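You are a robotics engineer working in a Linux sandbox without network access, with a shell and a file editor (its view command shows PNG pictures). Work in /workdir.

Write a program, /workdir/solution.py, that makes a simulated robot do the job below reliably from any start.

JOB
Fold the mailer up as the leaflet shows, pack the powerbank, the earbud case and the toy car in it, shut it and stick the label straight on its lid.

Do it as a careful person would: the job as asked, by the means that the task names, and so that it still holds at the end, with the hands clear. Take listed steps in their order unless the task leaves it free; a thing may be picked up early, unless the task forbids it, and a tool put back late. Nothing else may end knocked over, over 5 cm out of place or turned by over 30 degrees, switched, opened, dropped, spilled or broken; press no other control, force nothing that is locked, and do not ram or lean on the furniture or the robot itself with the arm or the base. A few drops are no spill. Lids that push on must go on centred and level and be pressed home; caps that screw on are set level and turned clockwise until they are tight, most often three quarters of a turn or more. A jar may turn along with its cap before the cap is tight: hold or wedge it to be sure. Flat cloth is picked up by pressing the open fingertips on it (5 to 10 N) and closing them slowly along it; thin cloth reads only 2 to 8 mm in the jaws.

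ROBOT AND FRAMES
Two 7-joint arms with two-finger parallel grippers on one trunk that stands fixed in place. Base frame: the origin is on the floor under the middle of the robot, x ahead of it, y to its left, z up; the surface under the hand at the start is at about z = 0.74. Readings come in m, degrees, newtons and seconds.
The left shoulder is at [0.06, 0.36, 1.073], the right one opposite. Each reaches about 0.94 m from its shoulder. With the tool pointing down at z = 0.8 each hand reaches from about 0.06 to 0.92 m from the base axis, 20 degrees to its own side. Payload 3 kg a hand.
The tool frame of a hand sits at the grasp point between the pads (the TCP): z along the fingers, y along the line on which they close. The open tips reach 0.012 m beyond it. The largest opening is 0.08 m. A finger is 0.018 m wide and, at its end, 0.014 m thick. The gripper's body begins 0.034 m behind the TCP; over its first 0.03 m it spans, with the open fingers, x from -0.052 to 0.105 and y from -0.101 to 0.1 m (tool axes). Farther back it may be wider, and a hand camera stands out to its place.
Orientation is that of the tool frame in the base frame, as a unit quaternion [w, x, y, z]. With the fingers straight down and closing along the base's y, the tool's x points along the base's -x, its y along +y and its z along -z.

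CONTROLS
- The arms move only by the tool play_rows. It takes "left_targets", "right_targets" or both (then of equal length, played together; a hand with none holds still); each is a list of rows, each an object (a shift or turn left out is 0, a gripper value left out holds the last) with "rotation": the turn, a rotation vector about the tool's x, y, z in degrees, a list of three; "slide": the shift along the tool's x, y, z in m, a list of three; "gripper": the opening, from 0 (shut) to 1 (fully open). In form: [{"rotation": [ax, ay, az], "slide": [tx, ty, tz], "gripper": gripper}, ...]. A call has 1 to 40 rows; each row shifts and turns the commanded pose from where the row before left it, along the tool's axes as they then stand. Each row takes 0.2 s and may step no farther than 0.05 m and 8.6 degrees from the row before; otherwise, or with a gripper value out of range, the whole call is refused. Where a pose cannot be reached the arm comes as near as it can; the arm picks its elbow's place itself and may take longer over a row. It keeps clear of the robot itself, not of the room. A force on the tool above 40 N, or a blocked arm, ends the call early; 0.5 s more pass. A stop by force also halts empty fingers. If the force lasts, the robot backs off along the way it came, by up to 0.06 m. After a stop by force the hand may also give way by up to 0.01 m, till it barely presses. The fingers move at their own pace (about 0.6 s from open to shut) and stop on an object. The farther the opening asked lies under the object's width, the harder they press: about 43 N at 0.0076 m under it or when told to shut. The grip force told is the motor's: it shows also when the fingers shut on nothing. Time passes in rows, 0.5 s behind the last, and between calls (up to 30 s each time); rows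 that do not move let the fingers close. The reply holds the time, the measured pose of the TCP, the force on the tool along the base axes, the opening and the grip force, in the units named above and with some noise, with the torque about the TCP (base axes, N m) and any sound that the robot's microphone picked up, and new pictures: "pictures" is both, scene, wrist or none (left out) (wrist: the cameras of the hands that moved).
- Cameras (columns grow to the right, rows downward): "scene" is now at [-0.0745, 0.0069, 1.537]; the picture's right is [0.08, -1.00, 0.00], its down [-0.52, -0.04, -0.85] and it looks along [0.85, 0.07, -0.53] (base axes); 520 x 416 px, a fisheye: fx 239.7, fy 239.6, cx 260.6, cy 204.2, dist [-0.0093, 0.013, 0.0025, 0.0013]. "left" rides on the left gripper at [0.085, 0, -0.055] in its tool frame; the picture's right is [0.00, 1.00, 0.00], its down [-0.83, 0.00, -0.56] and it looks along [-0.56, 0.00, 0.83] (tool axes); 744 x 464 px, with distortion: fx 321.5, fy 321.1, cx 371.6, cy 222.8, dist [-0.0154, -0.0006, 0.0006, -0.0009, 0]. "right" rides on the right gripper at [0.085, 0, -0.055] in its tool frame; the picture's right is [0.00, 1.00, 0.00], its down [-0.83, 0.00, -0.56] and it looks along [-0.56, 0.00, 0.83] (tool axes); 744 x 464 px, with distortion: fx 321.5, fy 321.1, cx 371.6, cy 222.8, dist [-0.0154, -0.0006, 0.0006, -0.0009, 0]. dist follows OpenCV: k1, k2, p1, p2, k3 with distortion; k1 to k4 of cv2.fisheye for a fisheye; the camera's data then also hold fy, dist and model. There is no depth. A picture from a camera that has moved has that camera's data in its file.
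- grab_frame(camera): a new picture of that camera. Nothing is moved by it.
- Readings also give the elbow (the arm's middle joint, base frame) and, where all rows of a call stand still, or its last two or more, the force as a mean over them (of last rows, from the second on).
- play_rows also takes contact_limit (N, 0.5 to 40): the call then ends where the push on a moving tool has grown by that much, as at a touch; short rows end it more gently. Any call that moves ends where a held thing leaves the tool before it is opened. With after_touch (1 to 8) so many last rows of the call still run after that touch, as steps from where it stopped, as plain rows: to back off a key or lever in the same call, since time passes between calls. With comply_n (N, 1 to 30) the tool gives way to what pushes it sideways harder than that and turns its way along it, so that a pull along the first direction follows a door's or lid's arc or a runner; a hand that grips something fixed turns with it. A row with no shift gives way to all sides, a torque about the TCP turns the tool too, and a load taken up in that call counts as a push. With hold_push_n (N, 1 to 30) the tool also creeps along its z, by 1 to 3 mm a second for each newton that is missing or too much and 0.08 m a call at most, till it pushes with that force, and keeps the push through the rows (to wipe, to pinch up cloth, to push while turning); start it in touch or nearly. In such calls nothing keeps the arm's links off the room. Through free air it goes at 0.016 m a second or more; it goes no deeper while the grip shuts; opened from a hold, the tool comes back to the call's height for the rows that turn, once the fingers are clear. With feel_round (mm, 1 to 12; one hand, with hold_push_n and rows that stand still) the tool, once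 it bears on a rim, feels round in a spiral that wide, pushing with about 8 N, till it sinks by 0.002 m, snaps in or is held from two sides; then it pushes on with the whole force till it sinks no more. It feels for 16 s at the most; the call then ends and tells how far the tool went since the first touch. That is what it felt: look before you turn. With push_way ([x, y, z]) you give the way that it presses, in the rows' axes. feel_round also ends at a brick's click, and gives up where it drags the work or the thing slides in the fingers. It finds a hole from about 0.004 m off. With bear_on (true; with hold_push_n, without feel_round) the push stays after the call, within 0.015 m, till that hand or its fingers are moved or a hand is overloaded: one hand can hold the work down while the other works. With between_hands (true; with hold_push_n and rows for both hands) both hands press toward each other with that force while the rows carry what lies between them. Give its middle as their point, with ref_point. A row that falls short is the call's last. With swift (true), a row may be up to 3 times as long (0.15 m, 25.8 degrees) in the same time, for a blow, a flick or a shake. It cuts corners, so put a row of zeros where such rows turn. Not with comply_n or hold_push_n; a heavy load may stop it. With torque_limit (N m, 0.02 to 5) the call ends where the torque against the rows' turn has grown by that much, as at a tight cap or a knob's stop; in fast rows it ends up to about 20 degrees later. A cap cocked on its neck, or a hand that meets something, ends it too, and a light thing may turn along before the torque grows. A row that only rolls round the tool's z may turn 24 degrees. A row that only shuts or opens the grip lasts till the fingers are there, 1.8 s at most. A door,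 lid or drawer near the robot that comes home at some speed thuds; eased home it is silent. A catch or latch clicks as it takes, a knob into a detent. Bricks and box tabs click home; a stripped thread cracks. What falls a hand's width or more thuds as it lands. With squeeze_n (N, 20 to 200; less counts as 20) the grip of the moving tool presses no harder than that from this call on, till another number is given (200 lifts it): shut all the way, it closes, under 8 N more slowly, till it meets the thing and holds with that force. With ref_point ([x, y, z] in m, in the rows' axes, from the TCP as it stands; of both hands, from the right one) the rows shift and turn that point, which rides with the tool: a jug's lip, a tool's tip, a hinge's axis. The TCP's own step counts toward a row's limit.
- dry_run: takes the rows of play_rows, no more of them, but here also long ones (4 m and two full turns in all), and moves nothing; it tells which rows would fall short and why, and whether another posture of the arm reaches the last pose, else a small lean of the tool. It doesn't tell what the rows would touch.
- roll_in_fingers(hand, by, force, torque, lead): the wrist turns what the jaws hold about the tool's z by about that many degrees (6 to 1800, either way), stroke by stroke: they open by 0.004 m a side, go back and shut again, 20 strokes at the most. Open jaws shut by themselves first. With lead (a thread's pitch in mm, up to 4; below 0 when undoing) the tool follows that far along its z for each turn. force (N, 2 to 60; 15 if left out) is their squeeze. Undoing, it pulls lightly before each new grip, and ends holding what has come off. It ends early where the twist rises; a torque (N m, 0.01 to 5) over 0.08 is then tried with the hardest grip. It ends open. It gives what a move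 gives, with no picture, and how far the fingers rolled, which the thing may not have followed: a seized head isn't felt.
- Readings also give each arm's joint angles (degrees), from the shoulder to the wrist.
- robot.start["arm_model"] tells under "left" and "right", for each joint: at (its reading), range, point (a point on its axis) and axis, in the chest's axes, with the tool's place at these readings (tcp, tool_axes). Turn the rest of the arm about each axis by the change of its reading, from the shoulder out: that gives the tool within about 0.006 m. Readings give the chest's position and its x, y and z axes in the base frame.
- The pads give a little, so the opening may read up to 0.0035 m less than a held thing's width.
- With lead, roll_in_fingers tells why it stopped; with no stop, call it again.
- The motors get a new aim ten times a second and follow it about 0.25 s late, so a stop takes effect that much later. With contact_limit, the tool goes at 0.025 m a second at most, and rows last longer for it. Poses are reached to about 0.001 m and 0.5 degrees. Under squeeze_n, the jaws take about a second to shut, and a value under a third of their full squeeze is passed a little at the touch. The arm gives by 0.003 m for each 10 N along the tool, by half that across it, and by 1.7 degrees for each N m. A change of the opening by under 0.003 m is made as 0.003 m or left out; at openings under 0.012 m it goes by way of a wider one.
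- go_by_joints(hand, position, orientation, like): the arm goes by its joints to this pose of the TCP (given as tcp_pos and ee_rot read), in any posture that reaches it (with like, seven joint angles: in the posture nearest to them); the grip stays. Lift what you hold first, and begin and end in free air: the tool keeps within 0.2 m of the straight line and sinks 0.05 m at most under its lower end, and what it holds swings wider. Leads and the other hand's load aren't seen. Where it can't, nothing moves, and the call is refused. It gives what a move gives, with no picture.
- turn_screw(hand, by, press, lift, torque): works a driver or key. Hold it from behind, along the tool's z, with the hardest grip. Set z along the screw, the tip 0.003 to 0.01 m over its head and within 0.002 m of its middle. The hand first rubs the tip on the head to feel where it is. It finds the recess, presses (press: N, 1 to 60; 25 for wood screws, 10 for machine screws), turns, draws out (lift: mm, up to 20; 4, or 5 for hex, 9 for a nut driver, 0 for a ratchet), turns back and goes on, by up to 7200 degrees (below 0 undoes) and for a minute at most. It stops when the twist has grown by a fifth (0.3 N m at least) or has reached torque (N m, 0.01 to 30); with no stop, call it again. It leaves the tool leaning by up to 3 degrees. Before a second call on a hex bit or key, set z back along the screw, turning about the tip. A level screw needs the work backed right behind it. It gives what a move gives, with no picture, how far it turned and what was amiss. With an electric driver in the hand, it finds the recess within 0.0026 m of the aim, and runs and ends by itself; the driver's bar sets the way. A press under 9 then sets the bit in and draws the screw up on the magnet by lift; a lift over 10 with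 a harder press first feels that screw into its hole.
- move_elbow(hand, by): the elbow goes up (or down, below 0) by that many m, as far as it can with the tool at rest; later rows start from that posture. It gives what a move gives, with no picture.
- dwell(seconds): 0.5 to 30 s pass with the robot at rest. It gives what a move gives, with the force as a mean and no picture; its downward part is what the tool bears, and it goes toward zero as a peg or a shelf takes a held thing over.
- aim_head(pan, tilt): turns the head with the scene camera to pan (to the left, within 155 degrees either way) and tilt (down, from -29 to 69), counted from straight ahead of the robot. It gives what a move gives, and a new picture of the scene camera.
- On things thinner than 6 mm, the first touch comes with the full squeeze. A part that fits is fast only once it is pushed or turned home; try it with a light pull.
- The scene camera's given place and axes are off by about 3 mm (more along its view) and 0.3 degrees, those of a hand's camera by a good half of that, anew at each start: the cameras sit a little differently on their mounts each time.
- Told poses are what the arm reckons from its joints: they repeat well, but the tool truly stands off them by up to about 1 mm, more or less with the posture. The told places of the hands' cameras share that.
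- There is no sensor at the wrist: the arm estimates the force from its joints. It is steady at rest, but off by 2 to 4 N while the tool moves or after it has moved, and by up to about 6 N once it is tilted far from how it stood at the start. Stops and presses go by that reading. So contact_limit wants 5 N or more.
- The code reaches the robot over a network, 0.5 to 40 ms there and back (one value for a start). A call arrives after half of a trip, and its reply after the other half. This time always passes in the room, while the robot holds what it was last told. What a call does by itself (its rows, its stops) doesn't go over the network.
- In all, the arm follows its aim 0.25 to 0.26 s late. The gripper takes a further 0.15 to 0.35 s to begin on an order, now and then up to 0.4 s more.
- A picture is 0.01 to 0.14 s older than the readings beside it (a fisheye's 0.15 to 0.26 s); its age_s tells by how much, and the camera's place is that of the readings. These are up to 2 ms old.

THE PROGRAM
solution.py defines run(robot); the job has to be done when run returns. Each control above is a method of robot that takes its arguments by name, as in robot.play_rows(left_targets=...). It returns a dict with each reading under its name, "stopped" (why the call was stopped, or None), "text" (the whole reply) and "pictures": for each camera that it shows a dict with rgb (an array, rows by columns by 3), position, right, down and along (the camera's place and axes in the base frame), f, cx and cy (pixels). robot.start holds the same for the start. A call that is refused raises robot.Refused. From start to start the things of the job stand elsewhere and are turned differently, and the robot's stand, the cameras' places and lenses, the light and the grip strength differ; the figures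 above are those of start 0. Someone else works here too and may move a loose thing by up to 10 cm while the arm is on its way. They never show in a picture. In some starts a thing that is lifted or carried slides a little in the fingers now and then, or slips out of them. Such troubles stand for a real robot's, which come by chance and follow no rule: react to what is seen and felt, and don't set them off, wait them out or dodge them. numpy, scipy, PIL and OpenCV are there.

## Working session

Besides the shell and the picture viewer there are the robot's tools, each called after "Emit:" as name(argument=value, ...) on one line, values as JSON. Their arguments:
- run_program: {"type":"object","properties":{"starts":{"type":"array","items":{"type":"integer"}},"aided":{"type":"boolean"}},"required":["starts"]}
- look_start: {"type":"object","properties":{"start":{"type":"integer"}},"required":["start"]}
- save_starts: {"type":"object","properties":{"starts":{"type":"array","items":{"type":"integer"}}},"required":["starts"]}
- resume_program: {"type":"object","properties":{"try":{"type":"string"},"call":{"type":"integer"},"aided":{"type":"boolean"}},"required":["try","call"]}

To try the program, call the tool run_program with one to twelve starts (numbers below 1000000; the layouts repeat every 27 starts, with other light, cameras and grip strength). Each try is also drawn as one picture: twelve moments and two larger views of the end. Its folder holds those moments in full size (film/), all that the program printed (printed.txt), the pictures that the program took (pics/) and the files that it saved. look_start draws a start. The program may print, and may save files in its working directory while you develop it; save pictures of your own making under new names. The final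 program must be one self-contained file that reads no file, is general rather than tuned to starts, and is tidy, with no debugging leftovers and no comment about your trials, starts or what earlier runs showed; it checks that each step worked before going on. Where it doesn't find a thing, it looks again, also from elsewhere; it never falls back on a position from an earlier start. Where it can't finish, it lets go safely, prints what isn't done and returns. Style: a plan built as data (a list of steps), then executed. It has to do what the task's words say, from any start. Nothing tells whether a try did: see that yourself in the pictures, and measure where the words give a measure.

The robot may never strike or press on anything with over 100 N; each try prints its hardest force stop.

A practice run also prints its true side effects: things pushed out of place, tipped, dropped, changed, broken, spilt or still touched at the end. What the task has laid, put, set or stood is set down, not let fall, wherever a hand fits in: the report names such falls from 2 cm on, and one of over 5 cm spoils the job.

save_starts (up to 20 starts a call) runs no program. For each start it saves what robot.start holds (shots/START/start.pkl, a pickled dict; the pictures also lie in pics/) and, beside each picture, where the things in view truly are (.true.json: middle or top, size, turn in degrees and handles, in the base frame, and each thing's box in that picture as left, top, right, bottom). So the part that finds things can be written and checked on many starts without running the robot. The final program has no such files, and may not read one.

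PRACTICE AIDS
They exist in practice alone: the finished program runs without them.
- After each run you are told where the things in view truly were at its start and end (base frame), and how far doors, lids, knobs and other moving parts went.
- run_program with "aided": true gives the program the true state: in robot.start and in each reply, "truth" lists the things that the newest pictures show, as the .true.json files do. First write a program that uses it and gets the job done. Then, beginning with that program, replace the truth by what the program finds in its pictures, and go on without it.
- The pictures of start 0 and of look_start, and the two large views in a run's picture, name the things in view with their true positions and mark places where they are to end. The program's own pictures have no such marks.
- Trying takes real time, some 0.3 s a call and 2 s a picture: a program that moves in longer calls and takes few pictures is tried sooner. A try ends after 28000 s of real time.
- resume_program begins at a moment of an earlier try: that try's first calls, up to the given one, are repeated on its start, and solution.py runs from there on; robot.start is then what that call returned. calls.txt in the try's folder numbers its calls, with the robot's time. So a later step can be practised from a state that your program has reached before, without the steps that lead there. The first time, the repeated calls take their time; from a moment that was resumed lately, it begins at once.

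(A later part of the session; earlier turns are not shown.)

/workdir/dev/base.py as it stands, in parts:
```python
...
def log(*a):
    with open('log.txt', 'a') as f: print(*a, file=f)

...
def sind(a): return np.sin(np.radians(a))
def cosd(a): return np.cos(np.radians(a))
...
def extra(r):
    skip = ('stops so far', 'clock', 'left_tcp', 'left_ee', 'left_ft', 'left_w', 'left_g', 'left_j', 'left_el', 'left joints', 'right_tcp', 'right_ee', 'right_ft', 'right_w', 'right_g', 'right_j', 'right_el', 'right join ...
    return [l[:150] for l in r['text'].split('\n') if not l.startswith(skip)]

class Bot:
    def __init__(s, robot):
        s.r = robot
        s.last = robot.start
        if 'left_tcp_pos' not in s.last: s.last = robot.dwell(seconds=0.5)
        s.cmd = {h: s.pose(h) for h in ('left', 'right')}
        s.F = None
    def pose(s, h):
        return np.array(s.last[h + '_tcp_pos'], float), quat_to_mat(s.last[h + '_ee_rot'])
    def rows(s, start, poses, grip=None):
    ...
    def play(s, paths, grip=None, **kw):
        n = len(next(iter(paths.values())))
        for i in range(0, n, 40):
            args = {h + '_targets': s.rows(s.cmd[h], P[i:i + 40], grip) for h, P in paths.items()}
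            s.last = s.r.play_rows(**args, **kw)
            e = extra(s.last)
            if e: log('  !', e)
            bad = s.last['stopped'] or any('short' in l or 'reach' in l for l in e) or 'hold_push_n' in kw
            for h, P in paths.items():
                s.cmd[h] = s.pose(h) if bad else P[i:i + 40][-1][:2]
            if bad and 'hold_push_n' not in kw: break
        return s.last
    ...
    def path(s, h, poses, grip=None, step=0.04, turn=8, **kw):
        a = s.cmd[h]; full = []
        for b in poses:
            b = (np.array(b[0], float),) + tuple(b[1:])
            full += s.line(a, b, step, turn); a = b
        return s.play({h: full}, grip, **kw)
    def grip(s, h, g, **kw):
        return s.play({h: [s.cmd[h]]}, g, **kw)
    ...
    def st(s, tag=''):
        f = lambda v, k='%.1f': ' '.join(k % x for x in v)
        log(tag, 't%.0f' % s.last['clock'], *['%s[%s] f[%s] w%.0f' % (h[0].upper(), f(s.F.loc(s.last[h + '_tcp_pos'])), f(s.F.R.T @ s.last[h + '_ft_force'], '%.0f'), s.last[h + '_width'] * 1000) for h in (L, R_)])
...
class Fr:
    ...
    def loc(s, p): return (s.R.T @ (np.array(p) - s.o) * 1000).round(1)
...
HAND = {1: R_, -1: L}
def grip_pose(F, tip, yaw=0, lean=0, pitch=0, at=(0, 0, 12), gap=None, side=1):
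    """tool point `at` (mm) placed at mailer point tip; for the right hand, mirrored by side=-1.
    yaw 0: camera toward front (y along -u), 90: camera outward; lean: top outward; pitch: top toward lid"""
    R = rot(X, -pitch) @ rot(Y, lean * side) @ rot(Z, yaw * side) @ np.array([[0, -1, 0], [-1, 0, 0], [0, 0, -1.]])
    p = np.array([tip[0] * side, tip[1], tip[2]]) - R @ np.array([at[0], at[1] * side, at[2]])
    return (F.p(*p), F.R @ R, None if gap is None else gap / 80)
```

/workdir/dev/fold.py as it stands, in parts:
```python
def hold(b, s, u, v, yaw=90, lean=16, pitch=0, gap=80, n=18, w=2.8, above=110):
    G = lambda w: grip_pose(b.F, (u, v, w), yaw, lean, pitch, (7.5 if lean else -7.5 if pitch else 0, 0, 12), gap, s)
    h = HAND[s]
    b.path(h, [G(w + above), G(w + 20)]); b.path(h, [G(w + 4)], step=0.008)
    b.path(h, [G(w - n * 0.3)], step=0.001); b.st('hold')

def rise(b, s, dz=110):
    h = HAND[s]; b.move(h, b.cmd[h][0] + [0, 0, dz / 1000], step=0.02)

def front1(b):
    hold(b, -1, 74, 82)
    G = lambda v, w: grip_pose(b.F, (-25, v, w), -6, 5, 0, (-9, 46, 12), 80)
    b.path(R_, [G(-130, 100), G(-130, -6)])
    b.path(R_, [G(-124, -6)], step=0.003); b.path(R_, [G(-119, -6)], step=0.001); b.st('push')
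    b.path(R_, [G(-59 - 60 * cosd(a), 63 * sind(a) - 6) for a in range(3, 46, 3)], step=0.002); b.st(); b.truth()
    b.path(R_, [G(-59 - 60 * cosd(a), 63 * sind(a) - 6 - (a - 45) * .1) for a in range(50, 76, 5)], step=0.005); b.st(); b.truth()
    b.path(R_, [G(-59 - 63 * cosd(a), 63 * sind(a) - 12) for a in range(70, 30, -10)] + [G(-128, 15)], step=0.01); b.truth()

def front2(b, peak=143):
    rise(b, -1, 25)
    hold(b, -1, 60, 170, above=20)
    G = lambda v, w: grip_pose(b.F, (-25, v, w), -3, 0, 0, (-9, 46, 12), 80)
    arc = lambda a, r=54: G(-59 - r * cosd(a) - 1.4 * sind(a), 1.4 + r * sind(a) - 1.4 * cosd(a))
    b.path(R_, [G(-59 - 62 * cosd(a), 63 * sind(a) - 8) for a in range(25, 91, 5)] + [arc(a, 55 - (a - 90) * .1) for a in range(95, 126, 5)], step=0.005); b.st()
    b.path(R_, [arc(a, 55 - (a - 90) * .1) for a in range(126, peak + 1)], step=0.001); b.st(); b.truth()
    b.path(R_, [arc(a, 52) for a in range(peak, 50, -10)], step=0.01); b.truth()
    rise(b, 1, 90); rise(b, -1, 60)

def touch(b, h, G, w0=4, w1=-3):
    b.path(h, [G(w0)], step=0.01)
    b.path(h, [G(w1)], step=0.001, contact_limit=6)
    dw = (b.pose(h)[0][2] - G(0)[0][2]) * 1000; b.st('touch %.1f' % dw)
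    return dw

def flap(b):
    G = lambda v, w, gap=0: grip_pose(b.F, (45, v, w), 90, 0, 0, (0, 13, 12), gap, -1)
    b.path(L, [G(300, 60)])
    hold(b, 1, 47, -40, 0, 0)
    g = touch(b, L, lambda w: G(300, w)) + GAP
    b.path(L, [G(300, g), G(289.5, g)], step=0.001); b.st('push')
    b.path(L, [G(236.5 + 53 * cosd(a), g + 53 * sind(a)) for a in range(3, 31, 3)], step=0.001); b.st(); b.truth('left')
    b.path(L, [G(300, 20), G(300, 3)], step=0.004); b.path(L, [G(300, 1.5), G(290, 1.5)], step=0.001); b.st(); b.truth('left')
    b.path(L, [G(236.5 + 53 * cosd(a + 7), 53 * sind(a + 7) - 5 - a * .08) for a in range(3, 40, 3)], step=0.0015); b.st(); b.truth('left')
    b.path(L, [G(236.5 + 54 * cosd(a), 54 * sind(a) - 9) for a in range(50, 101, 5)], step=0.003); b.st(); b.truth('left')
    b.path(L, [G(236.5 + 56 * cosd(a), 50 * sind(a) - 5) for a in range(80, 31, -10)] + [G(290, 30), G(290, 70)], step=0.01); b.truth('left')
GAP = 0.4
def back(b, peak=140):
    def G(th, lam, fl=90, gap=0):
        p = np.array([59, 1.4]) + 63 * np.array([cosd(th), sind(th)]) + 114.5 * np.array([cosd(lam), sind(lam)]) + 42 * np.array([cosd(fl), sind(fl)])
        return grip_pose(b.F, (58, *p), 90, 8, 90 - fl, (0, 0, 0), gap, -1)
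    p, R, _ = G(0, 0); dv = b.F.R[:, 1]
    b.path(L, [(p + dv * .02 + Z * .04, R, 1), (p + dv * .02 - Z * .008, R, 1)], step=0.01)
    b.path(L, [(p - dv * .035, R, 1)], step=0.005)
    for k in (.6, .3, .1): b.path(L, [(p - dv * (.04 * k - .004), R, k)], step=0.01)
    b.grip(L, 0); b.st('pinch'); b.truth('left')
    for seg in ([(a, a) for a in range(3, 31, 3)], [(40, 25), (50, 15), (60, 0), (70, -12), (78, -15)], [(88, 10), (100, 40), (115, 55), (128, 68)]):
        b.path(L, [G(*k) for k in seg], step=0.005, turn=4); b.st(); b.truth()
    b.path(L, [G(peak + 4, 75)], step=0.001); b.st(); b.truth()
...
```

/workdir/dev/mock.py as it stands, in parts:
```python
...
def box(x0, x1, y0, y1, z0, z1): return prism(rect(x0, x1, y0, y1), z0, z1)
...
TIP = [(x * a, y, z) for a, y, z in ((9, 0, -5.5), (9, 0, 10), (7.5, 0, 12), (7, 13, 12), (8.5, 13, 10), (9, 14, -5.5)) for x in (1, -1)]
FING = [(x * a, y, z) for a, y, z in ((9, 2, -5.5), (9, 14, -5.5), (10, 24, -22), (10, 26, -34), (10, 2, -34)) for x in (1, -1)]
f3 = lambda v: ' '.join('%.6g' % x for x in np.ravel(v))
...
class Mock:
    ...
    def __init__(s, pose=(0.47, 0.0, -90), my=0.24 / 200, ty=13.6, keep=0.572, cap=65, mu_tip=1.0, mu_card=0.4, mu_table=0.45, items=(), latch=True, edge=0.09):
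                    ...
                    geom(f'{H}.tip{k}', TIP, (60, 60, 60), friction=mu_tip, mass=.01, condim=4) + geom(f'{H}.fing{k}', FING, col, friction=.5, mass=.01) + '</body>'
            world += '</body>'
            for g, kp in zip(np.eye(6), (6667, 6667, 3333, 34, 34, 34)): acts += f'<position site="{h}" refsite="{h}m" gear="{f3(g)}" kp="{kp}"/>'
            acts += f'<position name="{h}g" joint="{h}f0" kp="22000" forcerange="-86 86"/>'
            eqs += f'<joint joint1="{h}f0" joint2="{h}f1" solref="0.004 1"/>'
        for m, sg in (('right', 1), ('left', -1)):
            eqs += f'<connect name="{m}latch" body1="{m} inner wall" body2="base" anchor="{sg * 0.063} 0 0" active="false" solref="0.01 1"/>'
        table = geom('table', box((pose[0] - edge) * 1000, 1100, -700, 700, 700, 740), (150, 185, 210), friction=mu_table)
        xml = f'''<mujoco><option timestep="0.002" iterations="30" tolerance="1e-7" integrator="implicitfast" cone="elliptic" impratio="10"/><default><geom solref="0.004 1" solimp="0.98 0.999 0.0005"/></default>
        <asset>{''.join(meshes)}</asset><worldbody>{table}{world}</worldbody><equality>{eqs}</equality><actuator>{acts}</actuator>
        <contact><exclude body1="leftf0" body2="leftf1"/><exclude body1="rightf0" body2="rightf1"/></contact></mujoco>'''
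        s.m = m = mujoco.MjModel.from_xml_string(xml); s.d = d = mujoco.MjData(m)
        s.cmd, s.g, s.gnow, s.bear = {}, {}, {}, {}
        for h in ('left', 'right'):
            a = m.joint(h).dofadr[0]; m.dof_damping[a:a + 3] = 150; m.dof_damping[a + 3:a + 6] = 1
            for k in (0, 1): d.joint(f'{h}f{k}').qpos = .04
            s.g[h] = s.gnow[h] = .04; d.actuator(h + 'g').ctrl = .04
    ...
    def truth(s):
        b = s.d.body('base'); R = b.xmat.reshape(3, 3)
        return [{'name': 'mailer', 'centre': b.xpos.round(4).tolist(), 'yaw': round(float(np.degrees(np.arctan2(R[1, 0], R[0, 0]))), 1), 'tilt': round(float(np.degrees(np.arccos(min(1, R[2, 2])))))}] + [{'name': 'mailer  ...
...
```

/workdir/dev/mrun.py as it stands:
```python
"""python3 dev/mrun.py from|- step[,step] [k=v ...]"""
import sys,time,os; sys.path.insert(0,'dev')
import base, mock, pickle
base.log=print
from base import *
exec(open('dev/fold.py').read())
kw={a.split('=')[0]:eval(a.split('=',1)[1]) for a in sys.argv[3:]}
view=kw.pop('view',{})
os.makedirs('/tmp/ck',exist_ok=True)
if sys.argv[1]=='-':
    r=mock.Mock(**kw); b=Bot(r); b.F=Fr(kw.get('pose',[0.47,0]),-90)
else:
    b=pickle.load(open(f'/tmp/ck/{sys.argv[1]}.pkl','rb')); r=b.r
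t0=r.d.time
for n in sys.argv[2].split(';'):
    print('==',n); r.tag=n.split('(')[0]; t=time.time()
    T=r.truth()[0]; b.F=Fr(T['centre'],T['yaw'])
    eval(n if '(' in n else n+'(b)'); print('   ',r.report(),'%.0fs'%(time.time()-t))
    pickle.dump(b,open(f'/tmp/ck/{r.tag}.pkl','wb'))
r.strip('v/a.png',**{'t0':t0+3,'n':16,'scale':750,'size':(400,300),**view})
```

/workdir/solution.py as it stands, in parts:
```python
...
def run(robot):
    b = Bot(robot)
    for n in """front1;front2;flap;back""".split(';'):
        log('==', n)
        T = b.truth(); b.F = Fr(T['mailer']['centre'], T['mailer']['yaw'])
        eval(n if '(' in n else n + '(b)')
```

View /workdir/v/a.png

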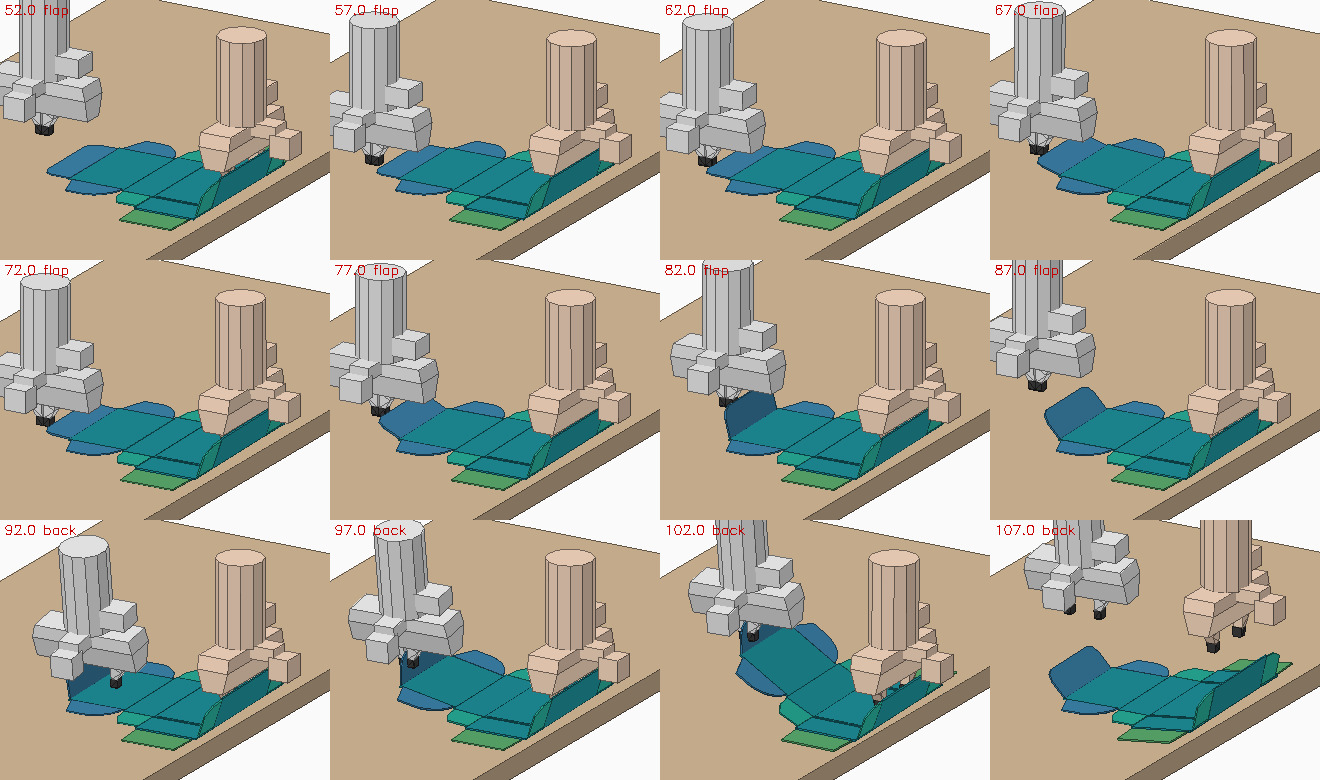

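```bash
cd /workdir && python3 - <<'E'
s=open('dev/mock.py').read()
s=s.replace("FING = [","TIP = box(-8.5, 8.5, 0, 13.2, -5.5, 12)\nFING = [").replace('solref="0.004 1" solimp="0.98 0.999 0.0005"','solref="0.005 1" solimp="0.97 0.995 0.0005"')
open('dev/mock.py','w').write(s)
s=open('dev/fold.py').read()
a=s.index("def flap(b):")
s=s[:a]+'''def flap(b):
    G = lambda v, w, gap=0: grip_pose(b.F, (35, v, w), 90, 0, 0, (0, 13, 12), gap, -1)
    b.path(L, [G(300, 60)])
    hold(b, 1, 10, -38, 0, 0)
    g = touch(b, L, lambda w: G(300, w)) + GAP
    b.path(L, [G(300, g), G(290, g)], step=0.001); b.st('push')
    b.path(L, [G(236.5 + 53.5 * cosd(a), g + 53 * sind(a)) for a in range(3, 34, 3)], step=0.001); b.st(); b.truth('left')
    b.path(L, [G(300, 20), G(300, 3)], step=0.004); b.path(L, [G(300, 1.5), G(291, 1.5)], step=0.001); b.st(); b.truth('left')
    b.path(L, [G(236.5 + 55 * cosd(a + 7), 55 * sind(a + 7) - 5 - a * .05) for a in range(3, 58, 3)], step=0.0015); b.st(); b.truth('left')
    b.path(L, [G(59 + 209 * cosd(a), 209 * sind(a)) for a in range(14, 80, 4)], step=0.008); b.st(); b.truth('left')
    b.path(L, [G(59 + 212 * cosd(a), 212 * sind(a)) for a in range(76, 15, -6)], step=0.015); b.truth('left')
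    rise(b, 1)
GAP = 0.4
def back(b, peak=140):
    hold(b, 1, 195, 0, gap=76, n=20)
    G = lambda v, w, pitch=0: grip_pose(b.F, (15, v, w), 90, 0, pitch, (0, 13, 12), 0, -1)
    b.path(L, [G(59 + 209 * cosd(a), 209 * sind(a), max(0, (a - 100) * .6)) for a in range(20, 151, 5)], step=0.01); b.st(); b.truth('left scene')
    arc = lambda a, r: G(59 + r * cosd(a) + 1.4 * sind(a), 1.4 + r * sind(a) - 1.4 * cosd(a), 30)
    b.path(L, [arc(140, 170), arc(129, 53)], step=0.005); b.st(); b.truth('left scene')
    b.path(L, [arc(a, 53 - (a - 129) * .2) for a in range(130, peak + 1)], step=0.001); b.st(); b.truth('left scene')
    b.path(L, [arc(125, 55), arc(130, 170), arc(135, 209)], step=0.008)
    b.path(L, [G(59 + 209 * cosd(a), 209 * sind(a), max(0, (a - 90) * .6)) for a in range(130, 55, -5)], step=0.02); b.st(); b.truth('left scene')
'''
open('dev/fold.py','w').write(s)
E
python3 dev/mrun.py - "front1;front2;flap;back" "pose=(0.45,0.1,-90)" "view=dict(t0=70,az=-60,el=20,at=(0,90,90),scale=560,size=(330,260),n=12)" | tail -32; dev/mk "front1;front2;flap;back"
```

```text
     >  FW=139 LFE=-4 RFE=-4 [[0.4514, 0.0994, 0.7414], -89.5, 0]
     >  FW=74 [[0.4515, 0.0994, 0.7414], -89.5, 0]
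    L.tip|back wall:2.9 L.tip|lid:5.1 R.tip|front wall:10.9 peak {'l': 20, 'r': 13}
    {'lim': (38, 'rJ4=136@25.8'), 'arm': (0.041, 'fore-l7@43.8'), 'err': (0, 'r@48.6')} gap 72 L.body-R.body@43.4 4s
== flap
hold t55 L[-35.0 313.0 72.0] f[0 0 0] w-0 R[10.0 -38.0 14.7] f[0 -0 18] w80
  ! ['stopped in row 7 (left hand): the force on the tool changed by as much as was asked']
touch -0.0 t59 L[-35.0 313.0 12.0] f[-0 0 6] w-0 R[10.0 -38.0 14.7] f[-0 -0 18] w80
push t61 L[-35.2 305.2 12.0] f[-1 15 5] w-0 R[10.1 -39.1 14.7] f[1 -7 18] w80
 t68 L[-35.1 296.1 40.0] f[-0 11 2] w-0 R[10.2 -39.6 14.7] f[1 -11 18] w80
     >  FW=74 TF=28 [[0.4478, 0.0991, 0.7414], -89.1, 0]
 t74 L[-35.0 304.1 12.0] f[0 1 1] w-0 R[10.1 -38.5 14.7] f[0 -3 18] w80
     >  FW=74 TF=8 [[0.4483, 0.0991, 0.7414], -89.1, 0]
 t82 L[-35.0 274.6 52.9] f[-0 6 4] w-0 R[10.0 -38.5 14.7] f[0 -3 18] w80
     >  FW=74 TF=61 [[0.4477, 0.0991, 0.7414], -89.0, 0]
 t89 L[-35.0 115.7 214.9] f[0 1 1] w-0 R[10.0 -38.2 14.7] f[0 -1 18] w80
     >  BW=50 FW=74 L=26 TF=40 [[0.4477, 0.0991, 0.7414], -89.0, 0]
     >  BW=4 FW=74 L=5 TF=48 [[0.4477, 0.0991, 0.7414], -89.0, 0]
    R.tip|base:3.4 L.tip|table:5.9 L.tip|tuck flap:22.8 L.fing|tuck flap:0.4 peak {'l': 23, 'r': 23}
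    {'lim': (39, 'lJ2=60@56.6'), 'arm': (0.016, 'body-l7@89.0'), 'err': (0, 'r@95.4')} gap 13 L.body-R.link7@89.0 11s
== back
hold t103 L[-32.3 290.0 68.7] f[0 0 0] w-0 R[191.7 -0.0 16.3] f[-1 -0 21] w76
 t115 L[-14.9 -104.8 107.0] f[0 -1 2] w-0 R[191.9 -0.0 16.3] f[-0 -0 19] w76
     >  BW=119 FW=74 L=43 TF=31 [[0.4325, 0.0972, 0.7414], -87.7, 0]
 t123 L[-14.8 43.3 48.8] f[1 -9 14] w-0 R[191.8 0.1 16.3] f[-1 1 21] w76
     >  BW=29 FW=74 L=152 TF=25 [[0.439, 0.0978, 0.7414], -89.5, 0]
 t125 L[-15.0 40.0 43.8] f[0 0 25] w-0 R[191.9 0.0 16.3] f[-0 0 21] w76
     >  BW=37 FW=73 L=155 [[0.4391, 0.0978, 0.7414], -89.5, 0]
 t134 L[-15.0 176.5 191.2] f[0 0 0] w-0 R[191.9 -0.0 16.3] f[0 -0 21] w76
     >  BW=56 FW=70 L=127 TF=44 [[0.4399, 0.0977, 0.7414], -89.7, 0]
    L.tip|tuck flap:3.7 R.tip|right inner wall:6.1 L.fing|tuck flap:4.6 L.tip|lid:13.9 peak {'l': 25, 'r': 24}
    {'lim': (26, 'rJ4=148@98.0'), 'arm': (0.043, 'fore-l7@95.6'), 'err': (0, 'r@99.6')} gap 100 L.block-R.body@118.8 8s
```

```bash
cd /workdir && python3 - <<'E'
s=open('dev/fold.py').read()
a=s.index("def flap(b):")
s=s[:a]+'''def flap(b):
    G = lambda v, w, gap=0: grip_pose(b.F, (35, v, w), 90, 0, 0, (0, 13, 12), gap, -1)
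    b.path(L, [G(300, 60)])
    hold(b, 1, -20, 80, 0, 0, 8)
    g = touch(b, L, lambda w: G(300, w)) + GAP
    b.path(L, [G(300, g), G(290, g)], step=0.001); b.st('push')
    b.path(L, [G(236.5 + 53.5 * cosd(a), g + 53 * sind(a)) for a in range(3, 34, 3)], step=0.001); b.st(); b.truth('left')
    b.path(L, [G(300, 20), G(300, 3)], step=0.004); b.path(L, [G(300, 1.5), G(291, 1.5)], step=0.001); b.st(); b.truth('left')
    b.path(L, [G(236.5 + 55 * cosd(a + 7), 55 * sind(a + 7) - 5 - a * .05) for a in range(3, 78, 3)], step=0.0015); b.st(); b.truth('left')
    b.path(L, [G(236.5 + 57 * cosd(a), 50 * sind(a) - 5) for a in range(70, 21, -10)] + [G(295, 20), G(295, 70)], step=0.01); b.truth('left')
    rise(b, 1, 90)
GAP = 0.4
def back(b, peak=138, u=-40):
    hold(b, 1, 192, 0, gap=76, n=20, above=90)
    def G(th, lam, fl=90, gap=0):
        p = np.array([59, 1.4]) + 63 * np.array([cosd(th), sind(th)]) + 115 * np.array([cosd(lam), sind(lam)]) + 42 * np.array([cosd(fl), sind(fl)])
        return grip_pose(b.F, (u, *p), 90, 0, 90 - fl, (0, 0, 0), gap, -1)
    H = lambda v, w, gap: grip_pose(b.F, (u, v, w), 90, 0, 0, (0, -gap / 2, 12), gap, -1)
    b.path(L, [H(297, 60, 80), H(297, 18, 80)], step=0.01)
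    b.path(L, [H(280, 20, 80), H(262, 30, 60), H(238, 30, 20)], step=0.005)
    b.path(L, [G(0, 0)], step=0.003); b.grip(L, 0); b.st('pinch'); b.truth('left')
    for lo, hi in ((3, 31), (33, 61), (63, 101), (102, 130), (130, peak + 1)):
        b.path(L, [G(a, a, 90 + max(0, a - 100) * 0) for a in range(lo, hi, 2)], step=0.007, turn=4); b.st(); b.truth()
    b.path(L, [G(a, a) for a in range(peak, 68, -4)], step=0.015); b.st()
    b.grip(L, .6); rise(b, -1, 40); b.truth('left scene')
'''
open('dev/fold.py','w').write(s)
E
python3 dev/mrun.py front2 "flap;back" "view=dict(t0=85,az=-60,el=20,at=(0,90,90),scale=560,size=(330,260),n=12)" | tail -32; dev/mk "front1;front2;flap;back"
```

```text
== flap
hold t56 L[-35.0 313.0 72.0] f[0 0 0] w-0 R[-20.0 74.3 15.7] f[-0 -2 18] w80
  ! ['stopped in row 7 (left hand): the force on the tool changed by as much as was asked']
touch -0.0 t59 L[-35.0 313.0 12.0] f[-0 0 6] w-0 R[-20.0 74.5 15.7] f[-0 -1 18] w80
push t62 L[-35.1 305.3 12.0] f[-1 16 5] w-0 R[-19.9 73.7 15.8] f[0 -6 19] w80
 t69 L[-35.0 296.3 40.0] f[-0 13 2] w-0 R[-20.0 73.2 15.8] f[0 -10 19] w80
     >  FW=74 L=2 TF=24 [[0.4469, 0.0987, 0.7414], -89.3, 0]
 t75 L[-35.0 304.1 12.0] f[0 1 1] w-0 R[-20.0 74.4 15.7] f[0 -1 18] w80
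     >  FW=74 TF=6 [[0.4472, 0.0987, 0.7414], -89.3, 0]
 t86 L[-35.0 257.2 55.9] f[0 0 0] w-0 R[-20.0 74.6 15.7] f[-0 -0 18] w80
     >  FW=74 TF=6 [[0.4473, 0.0987, 0.7414], -89.3, 0]
     >  FW=74 TF=6 [[0.4473, 0.0987, 0.7414], -89.3, 0]
    R.tip|back wall:5.4 L.tip|table:4.4 L.tip|tuck flap:22.3 peak {'l': 23, 'r': 26}
    {'lim': (39, 'lJ2=60@57.4'), 'arm': (-0.051, 'wrist-l7@85.0'), 'err': (0, 'r@89.8')} gap 0 L.body-R.block@67.8 6s
== back
hold t97 L[-34.4 312.4 80.2] f[0 0 0] w-0 R[188.6 0.0 16.3] f[-2 0 21] w76
pinch t105 L[40.0 237.0 41.6] f[0 0 0] w-0 R[188.9 0.0 16.3] f[0 0 20] w76
     >  FW=74 TF=6 [[0.4472, 0.0985, 0.7414], -89.3, 0]
 t108 L[40.0 214.7 127.9] f[0 0 0] w-0 R[188.9 0.0 16.3] f[0 0 20] w76
     >  FW=74 TF=6 [[0.4472, 0.0985, 0.7414], -89.3, 0]
 t112 L[40.0 150.7 194.2] f[0 0 0] w-0 R[188.9 0.0 16.3] f[0 0 20] w76
     >  FW=74 TF=6 [[0.4472, 0.0985, 0.7414], -89.3, 0]
 t116 L[40.0 31.2 217.4] f[0 0 0] w-0 R[188.9 0.0 16.3] f[0 0 20] w76
     >  FW=74 TF=6 [[0.4472, 0.0985, 0.7414], -89.3, 0]
 t120 L[40.0 -50.6 181.8] f[0 0 0] w-0 R[188.9 0.0 16.3] f[0 0 20] w76
     >  FW=74 TF=6 [[0.4472, 0.0985, 0.7414], -89.3, 0]
 t121 L[40.0 -73.3 160.7] f[0 0 0] w-0 R[188.9 0.0 16.3] f[0 0 20] w76
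     >  FW=74 TF=6 [[0.4472, 0.0985, 0.7414], -89.3, 0]
 t125 L[40.0 119.9 208.8] f[0 0 0] w-0 R[188.9 0.0 16.3] f[0 0 20] w76
     >  FW=74 TF=6 [[0.4472, 0.0985, 0.7414], -89.3, 0]
    R.tip|right inner wall:5.2 peak {'l': 0, 'r': 21}
    {'lim': (25, 'lJ4=149@120.4'), 'arm': (-0.028, 'fore-l7@90.0'), 'err': (0, 'r@99.6')} gap 73 L.body-R.block@90.0 5s
```

```bash
cd /workdir && sed -i 's/hold(b, 1, -20, 80, 0, 0, 8)/hold(b, 1, -5, -38, 0, 0)/' dev/fold.py && sed -i 's/impratio="10"/impratio="10" noslip_iterations="3"/' dev/mock.py && python3 dev/mrun.py - "front1;front2;flap;back" "pose=(0.45,0.1,-90)" "view=dict(t0=85,az=-60,el=20,at=(0,90,90),scale=560,size=(330,260),n=12)" | tail -32; dev/mk "front1;front2;flap;back"
```

```text
== flap
hold t55 L[-35.0 313.0 72.0] f[0 0 0] w-0 R[-5.0 -38.0 14.7] f[-0 0 18] w80
  ! ['stopped in row 7 (left hand): the force on the tool changed by as much as was asked']
touch -0.0 t59 L[-35.0 313.0 12.0] f[-0 0 6] w-0 R[-5.0 -38.0 14.7] f[-0 0 18] w80
push t61 L[-35.1 305.0 12.0] f[-1 13 5] w-0 R[-4.9 -39.0 14.7] f[0 -7 18] w80
 t69 L[-35.1 295.5 39.6] f[-1 8 1] w-0 R[-5.0 -38.6 14.7] f[2 -3 18] w80
     >  BW=3 FW=73 L=4 TF=2 [[0.4417, 0.0999, 0.7413], -89.7, 0]
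 t74 L[-35.0 304.1 12.0] f[0 1 1] w-0 R[-5.0 -38.3 14.7] f[-0 -2 18] w80
     >  FW=73 [[0.442, 0.0999, 0.7414], -89.7, 0]
 t85 L[-35.0 257.2 55.9] f[0 0 0] w-0 R[-5.0 -38.1 14.7] f[-0 -1 18] w80
     >  FW=73 [[0.4422, 0.0999, 0.7414], -89.7, 0]
     >  FW=72 [[0.4422, 0.0999, 0.7414], -89.7, 0]
    R.tip|base:7.6 L.tip|table:4.3 L.tip|tuck flap:19.3 peak {'l': 23, 'r': 32}
    {'lim': (39, 'lJ2=60@56.6'), 'arm': (0.012, 'fore-l7@50.6'), 'err': (0, 'r@89.4')} gap 1000  14s
== back
hold t97 L[-35.0 316.7 80.2] f[0 0 0] w-0 R[188.6 -0.0 16.3] f[-2 -0 21] w76
pinch t104 L[40.0 237.0 41.6] f[0 0 0] w-0 R[188.9 0.0 16.3] f[-0 0 20] w76
     >  FW=72 [[0.4422, 0.0991, 0.7414], -89.7, 0]
 t108 L[40.0 214.7 127.9] f[0 0 0] w-0 R[188.9 0.0 16.3] f[0 0 20] w76
     >  FW=72 [[0.4422, 0.0991, 0.7414], -89.7, 0]
 t111 L[40.0 150.7 194.2] f[0 0 0] w-0 R[188.9 0.0 16.3] f[-0 0 20] w76
     >  FW=72 [[0.4422, 0.0991, 0.7414], -89.7, 0]
 t116 L[40.0 31.2 217.4] f[0 0 0] w-0 R[188.9 -0.0 16.3] f[0 -0 20] w76
     >  FW=72 [[0.4422, 0.0991, 0.7414], -89.7, 0]
 t119 L[40.0 -50.6 181.8] f[0 0 0] w-0 R[188.9 -0.0 16.3] f[0 -0 20] w76
     >  FW=72 [[0.4422, 0.0991, 0.7414], -89.7, 0]
 t121 L[40.0 -73.3 160.7] f[0 0 0] w-0 R[188.9 -0.0 16.3] f[0 -0 20] w76
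     >  FW=72 [[0.4422, 0.0991, 0.7414], -89.7, 0]
 t125 L[40.0 119.9 208.8] f[0 0 0] w-0 R[188.9 -0.0 16.3] f[0 -0 20] w76
     >  FW=72 [[0.4422, 0.0991, 0.7414], -89.7, 0]
    R.tip|right inner wall:5.2 peak {'l': 0, 'r': 21}
    {'lim': (24, 'lJ4=150@120.0'), 'arm': (0.041, 'fore-l7@89.6'), 'err': (0, 'r@99.6')} gap 100 L.block-R.link7@114.8 7s
```

Emit:
run_program(starts=[25], aided=true)

```text
start 25: the program ran to its end; ended at 226 s after 79 calls; force stops 0; side effects: none; picture: runs/018_start25/film.png
truly, at the start (base frame, m): mailer middle [0.426, 0.036, 0.741], turned -91.0 degrees; powerbank middle [0.518, 0.45, 0.75], turned 143.0 degrees; mailer inside top [0.43, 0.036, 0.743], turned -91.0 degrees; earbud case middle [0.543, 0.284, 0.751], turned 46.0 degrees; toy car middle [0.377, 0.463, 0.752], turned 3.0 degrees; label middle [0.57, -0.261, 0.815], turned -58.0 degrees; mailer lid middle [0.605, 0.033, 0.741], turned to -0.0 degrees (shut 90.0, open 0.0); mailer back wall middle [0.516, 0.035, 0.741], turned to -0.0 degrees (shut 90.0, open 0.0); mailer right lid wing middle [0.604, -0.082, 0.741], turned to 0.0 degrees (shut 90.0, open 0.0); mailer right back ear middle [0.513, -0.092, 0.741], turned to 0.0 degrees (shut 90.0, open 0.0); mailer tuck flap middle [0.691, 0.032, 0.741], turned to -0.0 degrees (shut 90.0, open 0.0); mailer left lid wing middle [0.608, 0.148, 0.741], turned to 0.0 degrees (shut 90.0, open 0.0); mailer left back ear middle [0.517, 0.161, 0.741], turned to 0.0 degrees (shut 90.0, open 0.0); mailer right outer wall middle [0.424, -0.099, 0.741], turned to -0.0 degrees (shut 90.0, open 0.0); mailer right wall top middle [0.423, -0.134, 0.741], turned to 0.0 degrees (shut 90.0, open 0.0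); label feeder middle [0.604, -0.24, 0.777], turned -58.0 degrees
truly, at the end (base frame, m): mailer middle [0.422, 0.036, 0.742], turned -91.0 degrees; powerbank middle [0.518, 0.45, 0.75], turned 143.0 degrees; mailer inside top [0.426, 0.036, 0.743], turned -91.0 degrees; earbud case middle [0.543, 0.284, 0.751], turned 46.0 degrees; toy car middle [0.377, 0.463, 0.752], turned 3.0 degrees; label middle [0.57, -0.261, 0.815], turned -58.0 degrees; mailer back wall middle [0.513, 0.035, 0.742], turned to -0.0 degrees (shut 90.0, open 0.0); mailer lid middle [0.602, 0.033, 0.742], turned to 0.0 degrees (shut 90.0, open 0.0); mailer right back ear middle [0.51, -0.091, 0.742], turned to 0.0 degrees (shut 90.0, open 0.0); mailer right lid wing middle [0.601, -0.082, 0.742], turned to 0.0 degrees (shut 90.0, open 0.0); mailer right outer wall middle [0.42, -0.099, 0.742], turned to 0.0 degrees (shut 90.0, open 0.0); mailer tuck flap middle [0.687, 0.032, 0.742], turned to -0.0 degrees (shut 90.0, open 0.0); mailer left lid wing middle [0.604, 0.149, 0.742], turned to 0.0 degrees (shut 90.0, open 0.0); mailer left back ear middle [0.513, 0.161, 0.742], turned to 0.0 degrees (shut 90.0, open 0.0); mailer right wall top middle [0.42, -0.134, 0.742], turned to -0.0 degrees (shut 90.0, open 0.0); mailer right inner wall middle [0.419, -0.168, 0.742], turned to -0.0 degrees (shut 90.0, open 0.0)
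truly, parts that move: mailer lid turns from 90 (shut) to 0 (open) degrees: -0 at the start, -0 to -0 on the way, 0 at the end; mailer back wall turns from 90 (shut) to 0 (open) degrees: -0 at the start, -0 to -0 on the way, -0 at the end; mailer right lid wing turns from 90 (shut) to 0 (open) degrees: 0 at the start, 0 to 0 on the way, 0 at the end; mailer right back ear turns from 90 (shut) to 0 (open) degrees: 0 at the start, 0 to 0 on the way, 0 at the end; mailer tuck flap turns from 90 (shut) to 0 (open) degrees: -0 at the start, -0 to -0 on the way, -0 at the end; mailer left lid wing turns from 90 (shut) to 0 (open) degrees: 0 at the start, 0 to 0 on the way, 0 at the end; mailer left back ear turns from 90 (shut) to 0 (open) degrees: 0 at the start, 0 to 0 on the way, 0 at the end; mailer right outer wall turns from 90 (shut) to 0 (open) degrees: -0 at the start, -0 to -0 on the way, 0 at the end
```

```bash
cd /workdir && ./last 200 | head -48
```

```text
/workdir/runs/018_start25
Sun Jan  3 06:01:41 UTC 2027
== front1
     >   [[0.426, 0.036, 0.741], -91.0, 0]
hold t7 L[-70.1 82.7 16.9] f[2 -3 15] w80 R[34.6 142.2 243.6] f[-1 -0 0] w80
  ! ['right hand out of reach, approached as far as the arm can: row 2 (row 2: the arm would meet the other arm; short by 0.005 m and 0.0 degrees)']
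push t32 L[-70.1 82.8 16.9] f[2 -4 16] w80 R[30.4 80.1 211.0] f[-0 -1 1] w80
 t38 L[-70.1 82.9 16.9] f[2 -3 16] w80 R[26.3 97.2 254.7] f[0 -1 -0] w80
     >   [[0.426, 0.036, 0.742], -91.0, 0]
 t41 L[-70.1 82.9 16.9] f[2 -3 15] w80 R[23.6 124.3 268.7] f[-0 -1 0] w80
     >   [[0.426, 0.036, 0.742], -91.0, 0]
     >   [[0.426, 0.036, 0.742], -91.0, 0]
== front2
     >   [[0.426, 0.036, 0.742], -91.0, 0]
hold t51 L[-57.3 169.9 16.7] f[-2 -4 14] w80 R[29.8 71.1 231.6] f[0 -1 0] w80
 t59 L[-57.3 169.9 16.7] f[-2 -4 14] w80 R[19.0 170.6 265.5] f[-0 -1 -0] w80
 t63 L[-57.3 169.9 16.7] f[-2 -4 14] w80 R[18.8 180.8 253.8] f[-0 -0 0] w80
     >   [[0.426, 0.036, 0.742], -91.0, 0]
     >   [[0.426, 0.036, 0.742], -91.0, 0]
== flap
     >   [[0.426, 0.036, 0.742], -91.0, 0]
  ! ['right hand out of reach, approached as far as the arm can: row 1 (row 1: the arm would meet the other arm; short by 0.032 m and 1.0 degrees)']
  ! ['right hand out of reach, approached as far as the arm can: row 1 (row 1: the arm would meet the other arm; short by 0.008 m and 0.0 degrees)']
hold t152 L[-36.0 313.0 71.3] f[1 -0 -1] w0 R[17.1 113.2 352.2] f[0 -0 -1] w80
  ! ["stopped in row 8 (left hand): the force on the tool changed by as much as was asked; the commanded pose now lies on the row's line, as far along as th"]
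touch -0.1 t156 L[-36.5 313.1 11.9] f[0 -1 -1] w0 R[17.2 113.2 352.3] f[1 -0 -1] w80
push t159 L[-34.5 302.8 12.6] f[0 0 -1] w0 R[17.2 113.2 352.3] f[1 -0 -1] w80
 t166 L[-34.5 294.4 41.1] f[-1 1 0] w0 R[17.2 113.2 352.3] f[1 -0 -1] w80
     >   [[0.422, 0.036, 0.742], -91.0, 0]
 t172 L[-34.7 304.0 13.7] f[1 1 1] w0 R[17.2 113.2 352.3] f[1 -0 -1] w80
     >   [[0.422, 0.036, 0.742], -91.0, 0]
 t183 L[-34.8 257.1 58.0] f[1 0 -0] w0 R[17.2 113.3 352.2] f[1 -0 -0] w80
     >   [[0.422, 0.036, 0.742], -91.0, 0]
     >   [[0.422, 0.036, 0.742], -91.0, 0]
== back
     >   [[0.422, 0.036, 0.742], -91.0, 0]
hold t195 L[-34.5 311.3 81.9] f[0 1 -0] w0 R[208.5 159.5 365.4] f[1 -0 0] w76
pinch t202 L[40.3 236.5 42.8] f[-0 -0 -0] w0 R[208.5 159.5 365.5] f[0 1 0] w76
     >   [[0.422, 0.036, 0.742], -91.0, 0]
 t206 L[40.4 213.8 129.3] f[1 0 -1] w0 R[208.5 159.6 365.5] f[-0 0 0] w76
     >   [[0.422, 0.036, 0.742], -91.0, 0]
 t209 L[41.1 149.5 195.9] f[0 -1 -1] w0 R[208.5 159.6 365.4] f[-0 0 0] w76
     >   [[0.422, 0.036, 0.742], -91.0, 0]
 t214 L[40.6 30.0 218.5] f[0 1 -0] w0 R[208.5 159.7 365.5] f[-0 -1 0] w76
     >   [[0.422, 0.036, 0.742], -91.0, 0]
 t218 L[40.8 -51.7 183.2] f[0 1 -0] w0 R[208.5 159.6 365.4] f[-1 -0 0] w76
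     >   [[0.422, 0.036, 0.742], -91.0, 0]
 t219 L[40.8 -74.3 162.3] f[-1 0 -1] w0 R[208.4 159.6 365.5] f[-0 -0 0] w76
```

```bash
cd /workdir && python3 - <<'E'
s=open('dev/fold.py').read()
s=s.replace("def front1(b):\n","""def park(b, *sides, yaw=45):
    for s in sides:
        h = HAND[s]; p, R = b.cmd[h]; w = max(b.F.loc(p)[2], 170)
        b.path(h, [(b.F.p(*b.F.loc(p)[:2], w), R), grip_pose(b.F, (250, 0, w), yaw, side=s)])

def front1(b):
    park(b, 1, -1)
""")
s=s.replace("rise(b, 1, 90); rise(b, -1, 60)","park(b, 1); rise(b, -1, 60)")
s=s.replace("    rise(b, 1, 90)\nGAP","    park(b, 1)\nGAP")
open('dev/fold.py','w').write(s)
s=open('dev/base.py').read()
s=s.replace("            if e: log('  !', e)\n            bad","            if e: log('  !', [l for l in e if 'as much as was asked' not in l] or 'touch')\n            if any('out of reach' in l for l in e) and not s.soft: s.st('ABORT'); raise Abort\n            bad")
s=s.replace("class Bot:\n","class Abort(Exception): pass\nclass Bot:\n    soft = False\n").replace("return [l[:150]","return [l[:260]")
open('dev/base.py','w').write(s)
s=open('dev/mk').read()
s=s.replace("        eval(n if '(' in n else n + '(b)')","        try: eval(n if '(' in n else n + '(b)')\n        except Abort: log(b.last['left_joint angles'], b.last['right_joint angles']); return")
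open('dev/mk','w').write(s)
E
sed -i 's/ noslip_iterations="3"//' dev/mock.py; dev/mk "front1;front2;flap;back"
```

```text
(no output)
```

Emit:
run_program(starts=[25], aided=true)

```text
start 25: the program ran to its end; ended at 125 s after 62 calls; force stops 0; side effects: post box right inner is still touched; picture: runs/019_start25/film.png
truly, at the start (base frame, m): mailer middle [0.426, 0.036, 0.741], turned -91.0 degrees; powerbank middle [0.518, 0.45, 0.75], turned 143.0 degrees; mailer inside top [0.43, 0.036, 0.743], turned -91.0 degrees; earbud case middle [0.543, 0.284, 0.751], turned 46.0 degrees; toy car middle [0.377, 0.463, 0.752], turned 3.0 degrees; label middle [0.57, -0.261, 0.815], turned -58.0 degrees; mailer lid middle [0.605, 0.033, 0.741], turned to -0.0 degrees (shut 90.0, open 0.0); mailer back wall middle [0.516, 0.035, 0.741], turned to -0.0 degrees (shut 90.0, open 0.0); mailer right lid wing middle [0.604, -0.082, 0.741], turned to 0.0 degrees (shut 90.0, open 0.0); mailer right back ear middle [0.513, -0.092, 0.741], turned to 0.0 degrees (shut 90.0, open 0.0); mailer tuck flap middle [0.691, 0.032, 0.741], turned to -0.0 degrees (shut 90.0, open 0.0); mailer left lid wing middle [0.608, 0.148, 0.741], turned to 0.0 degrees (shut 90.0, open 0.0); mailer left back ear middle [0.517, 0.161, 0.741], turned to 0.0 degrees (shut 90.0, open 0.0); mailer right outer wall middle [0.424, -0.099, 0.741], turned to -0.0 degrees (shut 90.0, open 0.0); mailer right wall top middle [0.423, -0.134, 0.741], turned to 0.0 degrees (shut 90.0, open 0.0); label feeder middle [0.604, -0.24, 0.777], turned -58.0 degrees
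truly, at the end (base frame, m): mailer middle [0.436, 0.027, 0.742], turned -86.0 degrees; powerbank middle [0.518, 0.45, 0.75], turned 143.0 degrees; mailer inside top [0.44, 0.027, 0.743], turned -86.0 degrees; earbud case middle [0.543, 0.284, 0.751], turned 46.0 degrees; toy car middle [0.377, 0.463, 0.752], turned 3.0 degrees; mailer right inner wall middle [0.451, -0.177, 0.741], turned to 0.0 degrees (shut 90.0, open 0.0); mailer right wall top middle [0.449, -0.143, 0.741], turned to -0.0 degrees (shut 90.0, open 0.0); mailer right outer wall middle [0.446, -0.108, 0.742], turned to -0.0 degrees (shut 90.0, open 0.0); mailer right front ear middle [0.377, -0.104, 0.77], turned to -1.3 degrees (shut 90.0, open 0.0); mailer right back ear middle [0.534, -0.093, 0.742], turned to 0.0 degrees (shut 90.0, open 0.0); label feeder middle [0.604, -0.24, 0.777], turned -58.0 degrees; mailer right lid wing middle [0.624, -0.075, 0.742], turned to 0.0 degrees (shut 90.0, open 0.0); mailer front wall middle [0.368, 0.021, 0.771], turned to 73.4 degrees (shut 90.0, open 0.0); mailer back wall middle [0.526, 0.033, 0.742], turned to -0.0 degrees (shut 90.0, open 0.0); mailer lid middle [0.615, 0.04, 0.742], turned to 0.0 degrees (shut 90.0, open 0.0); mailer left front ear middle [0.358, 0.147, 0.77], turned to -1.3 degrees (shut 90.0, open 0.0)
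truly, parts that move: mailer lid turns from 90 (shut) to 0 (open) degrees: -0 at the start, -0 to -0 on the way, 0 at the end; mailer back wall turns from 90 (shut) to 0 (open) degrees: -0 at the start, -0 to 1.4 on the way, -0 at the end; mailer right lid wing turns from 90 (shut) to 0 (open) degrees: 0 at the start, 0 to 0 on the way, 0 at the end; mailer right back ear turns from 90 (shut) to 0 (open) degrees: 0 at the start, 0 to 0 on the way, 0 at the end; mailer tuck flap turns from 90 (shut) to 0 (open) degrees: -0 at the start, -0 to -0 on the way, -0 at the end; mailer left lid wing turns from 90 (shut) to 0 (open) degrees: 0 at the start, 0 to 0.1 on the way, 0.1 at the end; mailer left back ear turns from 90 (shut) to 0 (open) degrees: 0 at the start, 0 to 0.1 on the way, 0.1 at the end; mailer right outer wall turns from 90 (shut) to 0 (open) degrees: -0 at the start, -0 to -0 on the way, -0 at the end
```

```bash
cd /workdir && ./last 200 | head -68
```

```text
/workdir/runs/019_start25
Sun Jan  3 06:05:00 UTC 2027
== front1
     >   [[0.426, 0.036, 0.741], -91.0, 0]
hold t11 L[-70.1 82.0 16.8] f[0 -5 14] w80 R[249.7 0.6 255.0] f[-1 1 0] w80
push t16 L[-70.3 83.3 16.7] f[1 -2 13] w80 R[20.4 -134.5 1.9] f[0 -5 0] w80
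 t23 L[-71.0 86.1 17.2] f[1 6 10] w78 R[21.0 -118.2 44.8] f[2 -8 0] w79
     >  BW=1 FW=35 [[0.432, 0.036, 0.743], -90.0, 1]
 t26 L[-71.0 85.7 17.0] f[1 5 10] w79 R[19.6 -89.6 60.7] f[-2 -6 5] w80
     >  FW=70 [[0.432, 0.036, 0.741], -90.0, 0]
     >  FW=33 [[0.431, 0.036, 0.742], -90.0, 0]
== front2
     >  FW=33 [[0.431, 0.036, 0.742], -90.0, 0]
hold t34 L[-56.5 170.1 16.8] f[1 -4 11] w80 R[17.9 -146.1 22.4] f[-2 -1 -1] w80
 t42 L[-57.2 173.8 17.1] f[1 5 9] w79 R[20.1 -42.0 56.7] f[-2 -5 1] w80
 t47 L[-57.1 173.6 17.1] f[1 5 9] w79 R[20.4 -30.7 46.1] f[-0 -4 6] w80
     >  FW=136 LFE=-1 RFE=-1 [[0.441, 0.027, 0.742], -86.0, 0]
     >  FW=74 LFE=-1 [[0.44, 0.027, 0.742], -86.0, 0]
== flap
     >  RFE=-1 [[0.439, 0.027, 0.742], -86.0, 0]
hold t61 L[-35.9 312.8 71.9] f[1 -0 -1] w0 R[-3.6 -37.8 15.1] f[5 -4 15] w80
  ! touch
touch 0.0 t65 L[-36.0 312.8 12.0] f[0 1 -1] w0 R[-3.7 -37.8 15.2] f[-1 -0 1] w80
push t69 L[-35.3 303.2 12.3] f[-0 -1 -0] w0 R[-3.7 -37.8 15.3] f[-0 0 -0] w80
 t76 L[-34.9 294.5 40.6] f[0 -0 -0] w0 R[-3.7 -37.8 15.2] f[-0 0 0] w80
     >  FW=74 LFE=-1 RFE=-1 [[0.435, 0.026, 0.742], -86.0, 0]
 t81 L[-34.9 304.5 13.3] f[-0 1 -1] w0 R[-3.7 -37.8 15.2] f[-0 -0 -0] w80
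     >  FW=74 LFE=-1 RFE=-1 [[0.435, 0.026, 0.742], -86.0, 0]
 t92 L[-34.7 256.7 58.0] f[-1 2 -3] w0 R[-3.7 -37.8 15.2] f[-0 0 -0] w80
     >  FW=74 LFE=-1 RFE=-1 [[0.436, 0.026, 0.742], -86.0, 0]
     >  FW=73 LFE=-1 RFE=-1 [[0.436, 0.027, 0.742], -86.0, 0]
== back
     >  RFE=-1 [[0.436, 0.027, 0.742], -86.0, 0]
hold t104 L[-35.0 310.6 81.9] f[0 -0 -2] w0 R[189.5 0.8 17.1] f[-0 0 6] w76
pinch t112 L[40.5 236.8 42.9] f[-0 1 -1] w0 R[189.5 0.8 17.1] f[-1 0 6] w76
     >  RFE=-1 [[0.436, 0.027, 0.742], -86.0, 0]
 t116 L[40.3 214.6 129.1] f[-1 -0 -0] w0 R[189.5 0.8 17.1] f[-1 1 5] w76
     >  RFE=-1 [[0.436, 0.027, 0.742], -86.0, 0]
 t119 L[40.1 150.0 196.1] f[0 -1 -2] w0 R[189.5 0.8 17.1] f[-1 1 6] w76
     >  FW=73 RFE=-1 [[0.436, 0.027, 0.742], -86.0, 0]
 t124 L[40.2 30.5 219.2] f[-1 0 -1] w0 R[189.5 0.8 17.1] f[-0 0 6] w76
     >  FW=73 RFE=-1 [[0.436, 0.027, 0.742], -86.0, 0]
  ! ['left hand out of reach, approached as far as the arm can: row 2 (row 2: the arm would meet the other arm; short by 0.004 m and 0.0 degrees)']
ABORT t125 L[40.3 25.8 218.2] f[-0 1 -1] w0 R[189.5 0.8 17.1] f[-1 0 6] w76
[46.8, 8.6, -4.3, 125.5, 0.9, 46.2, -44.1] [25.2, 24.5, 5.0, 142.6, 65.1, 13.6, -128.0]
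```

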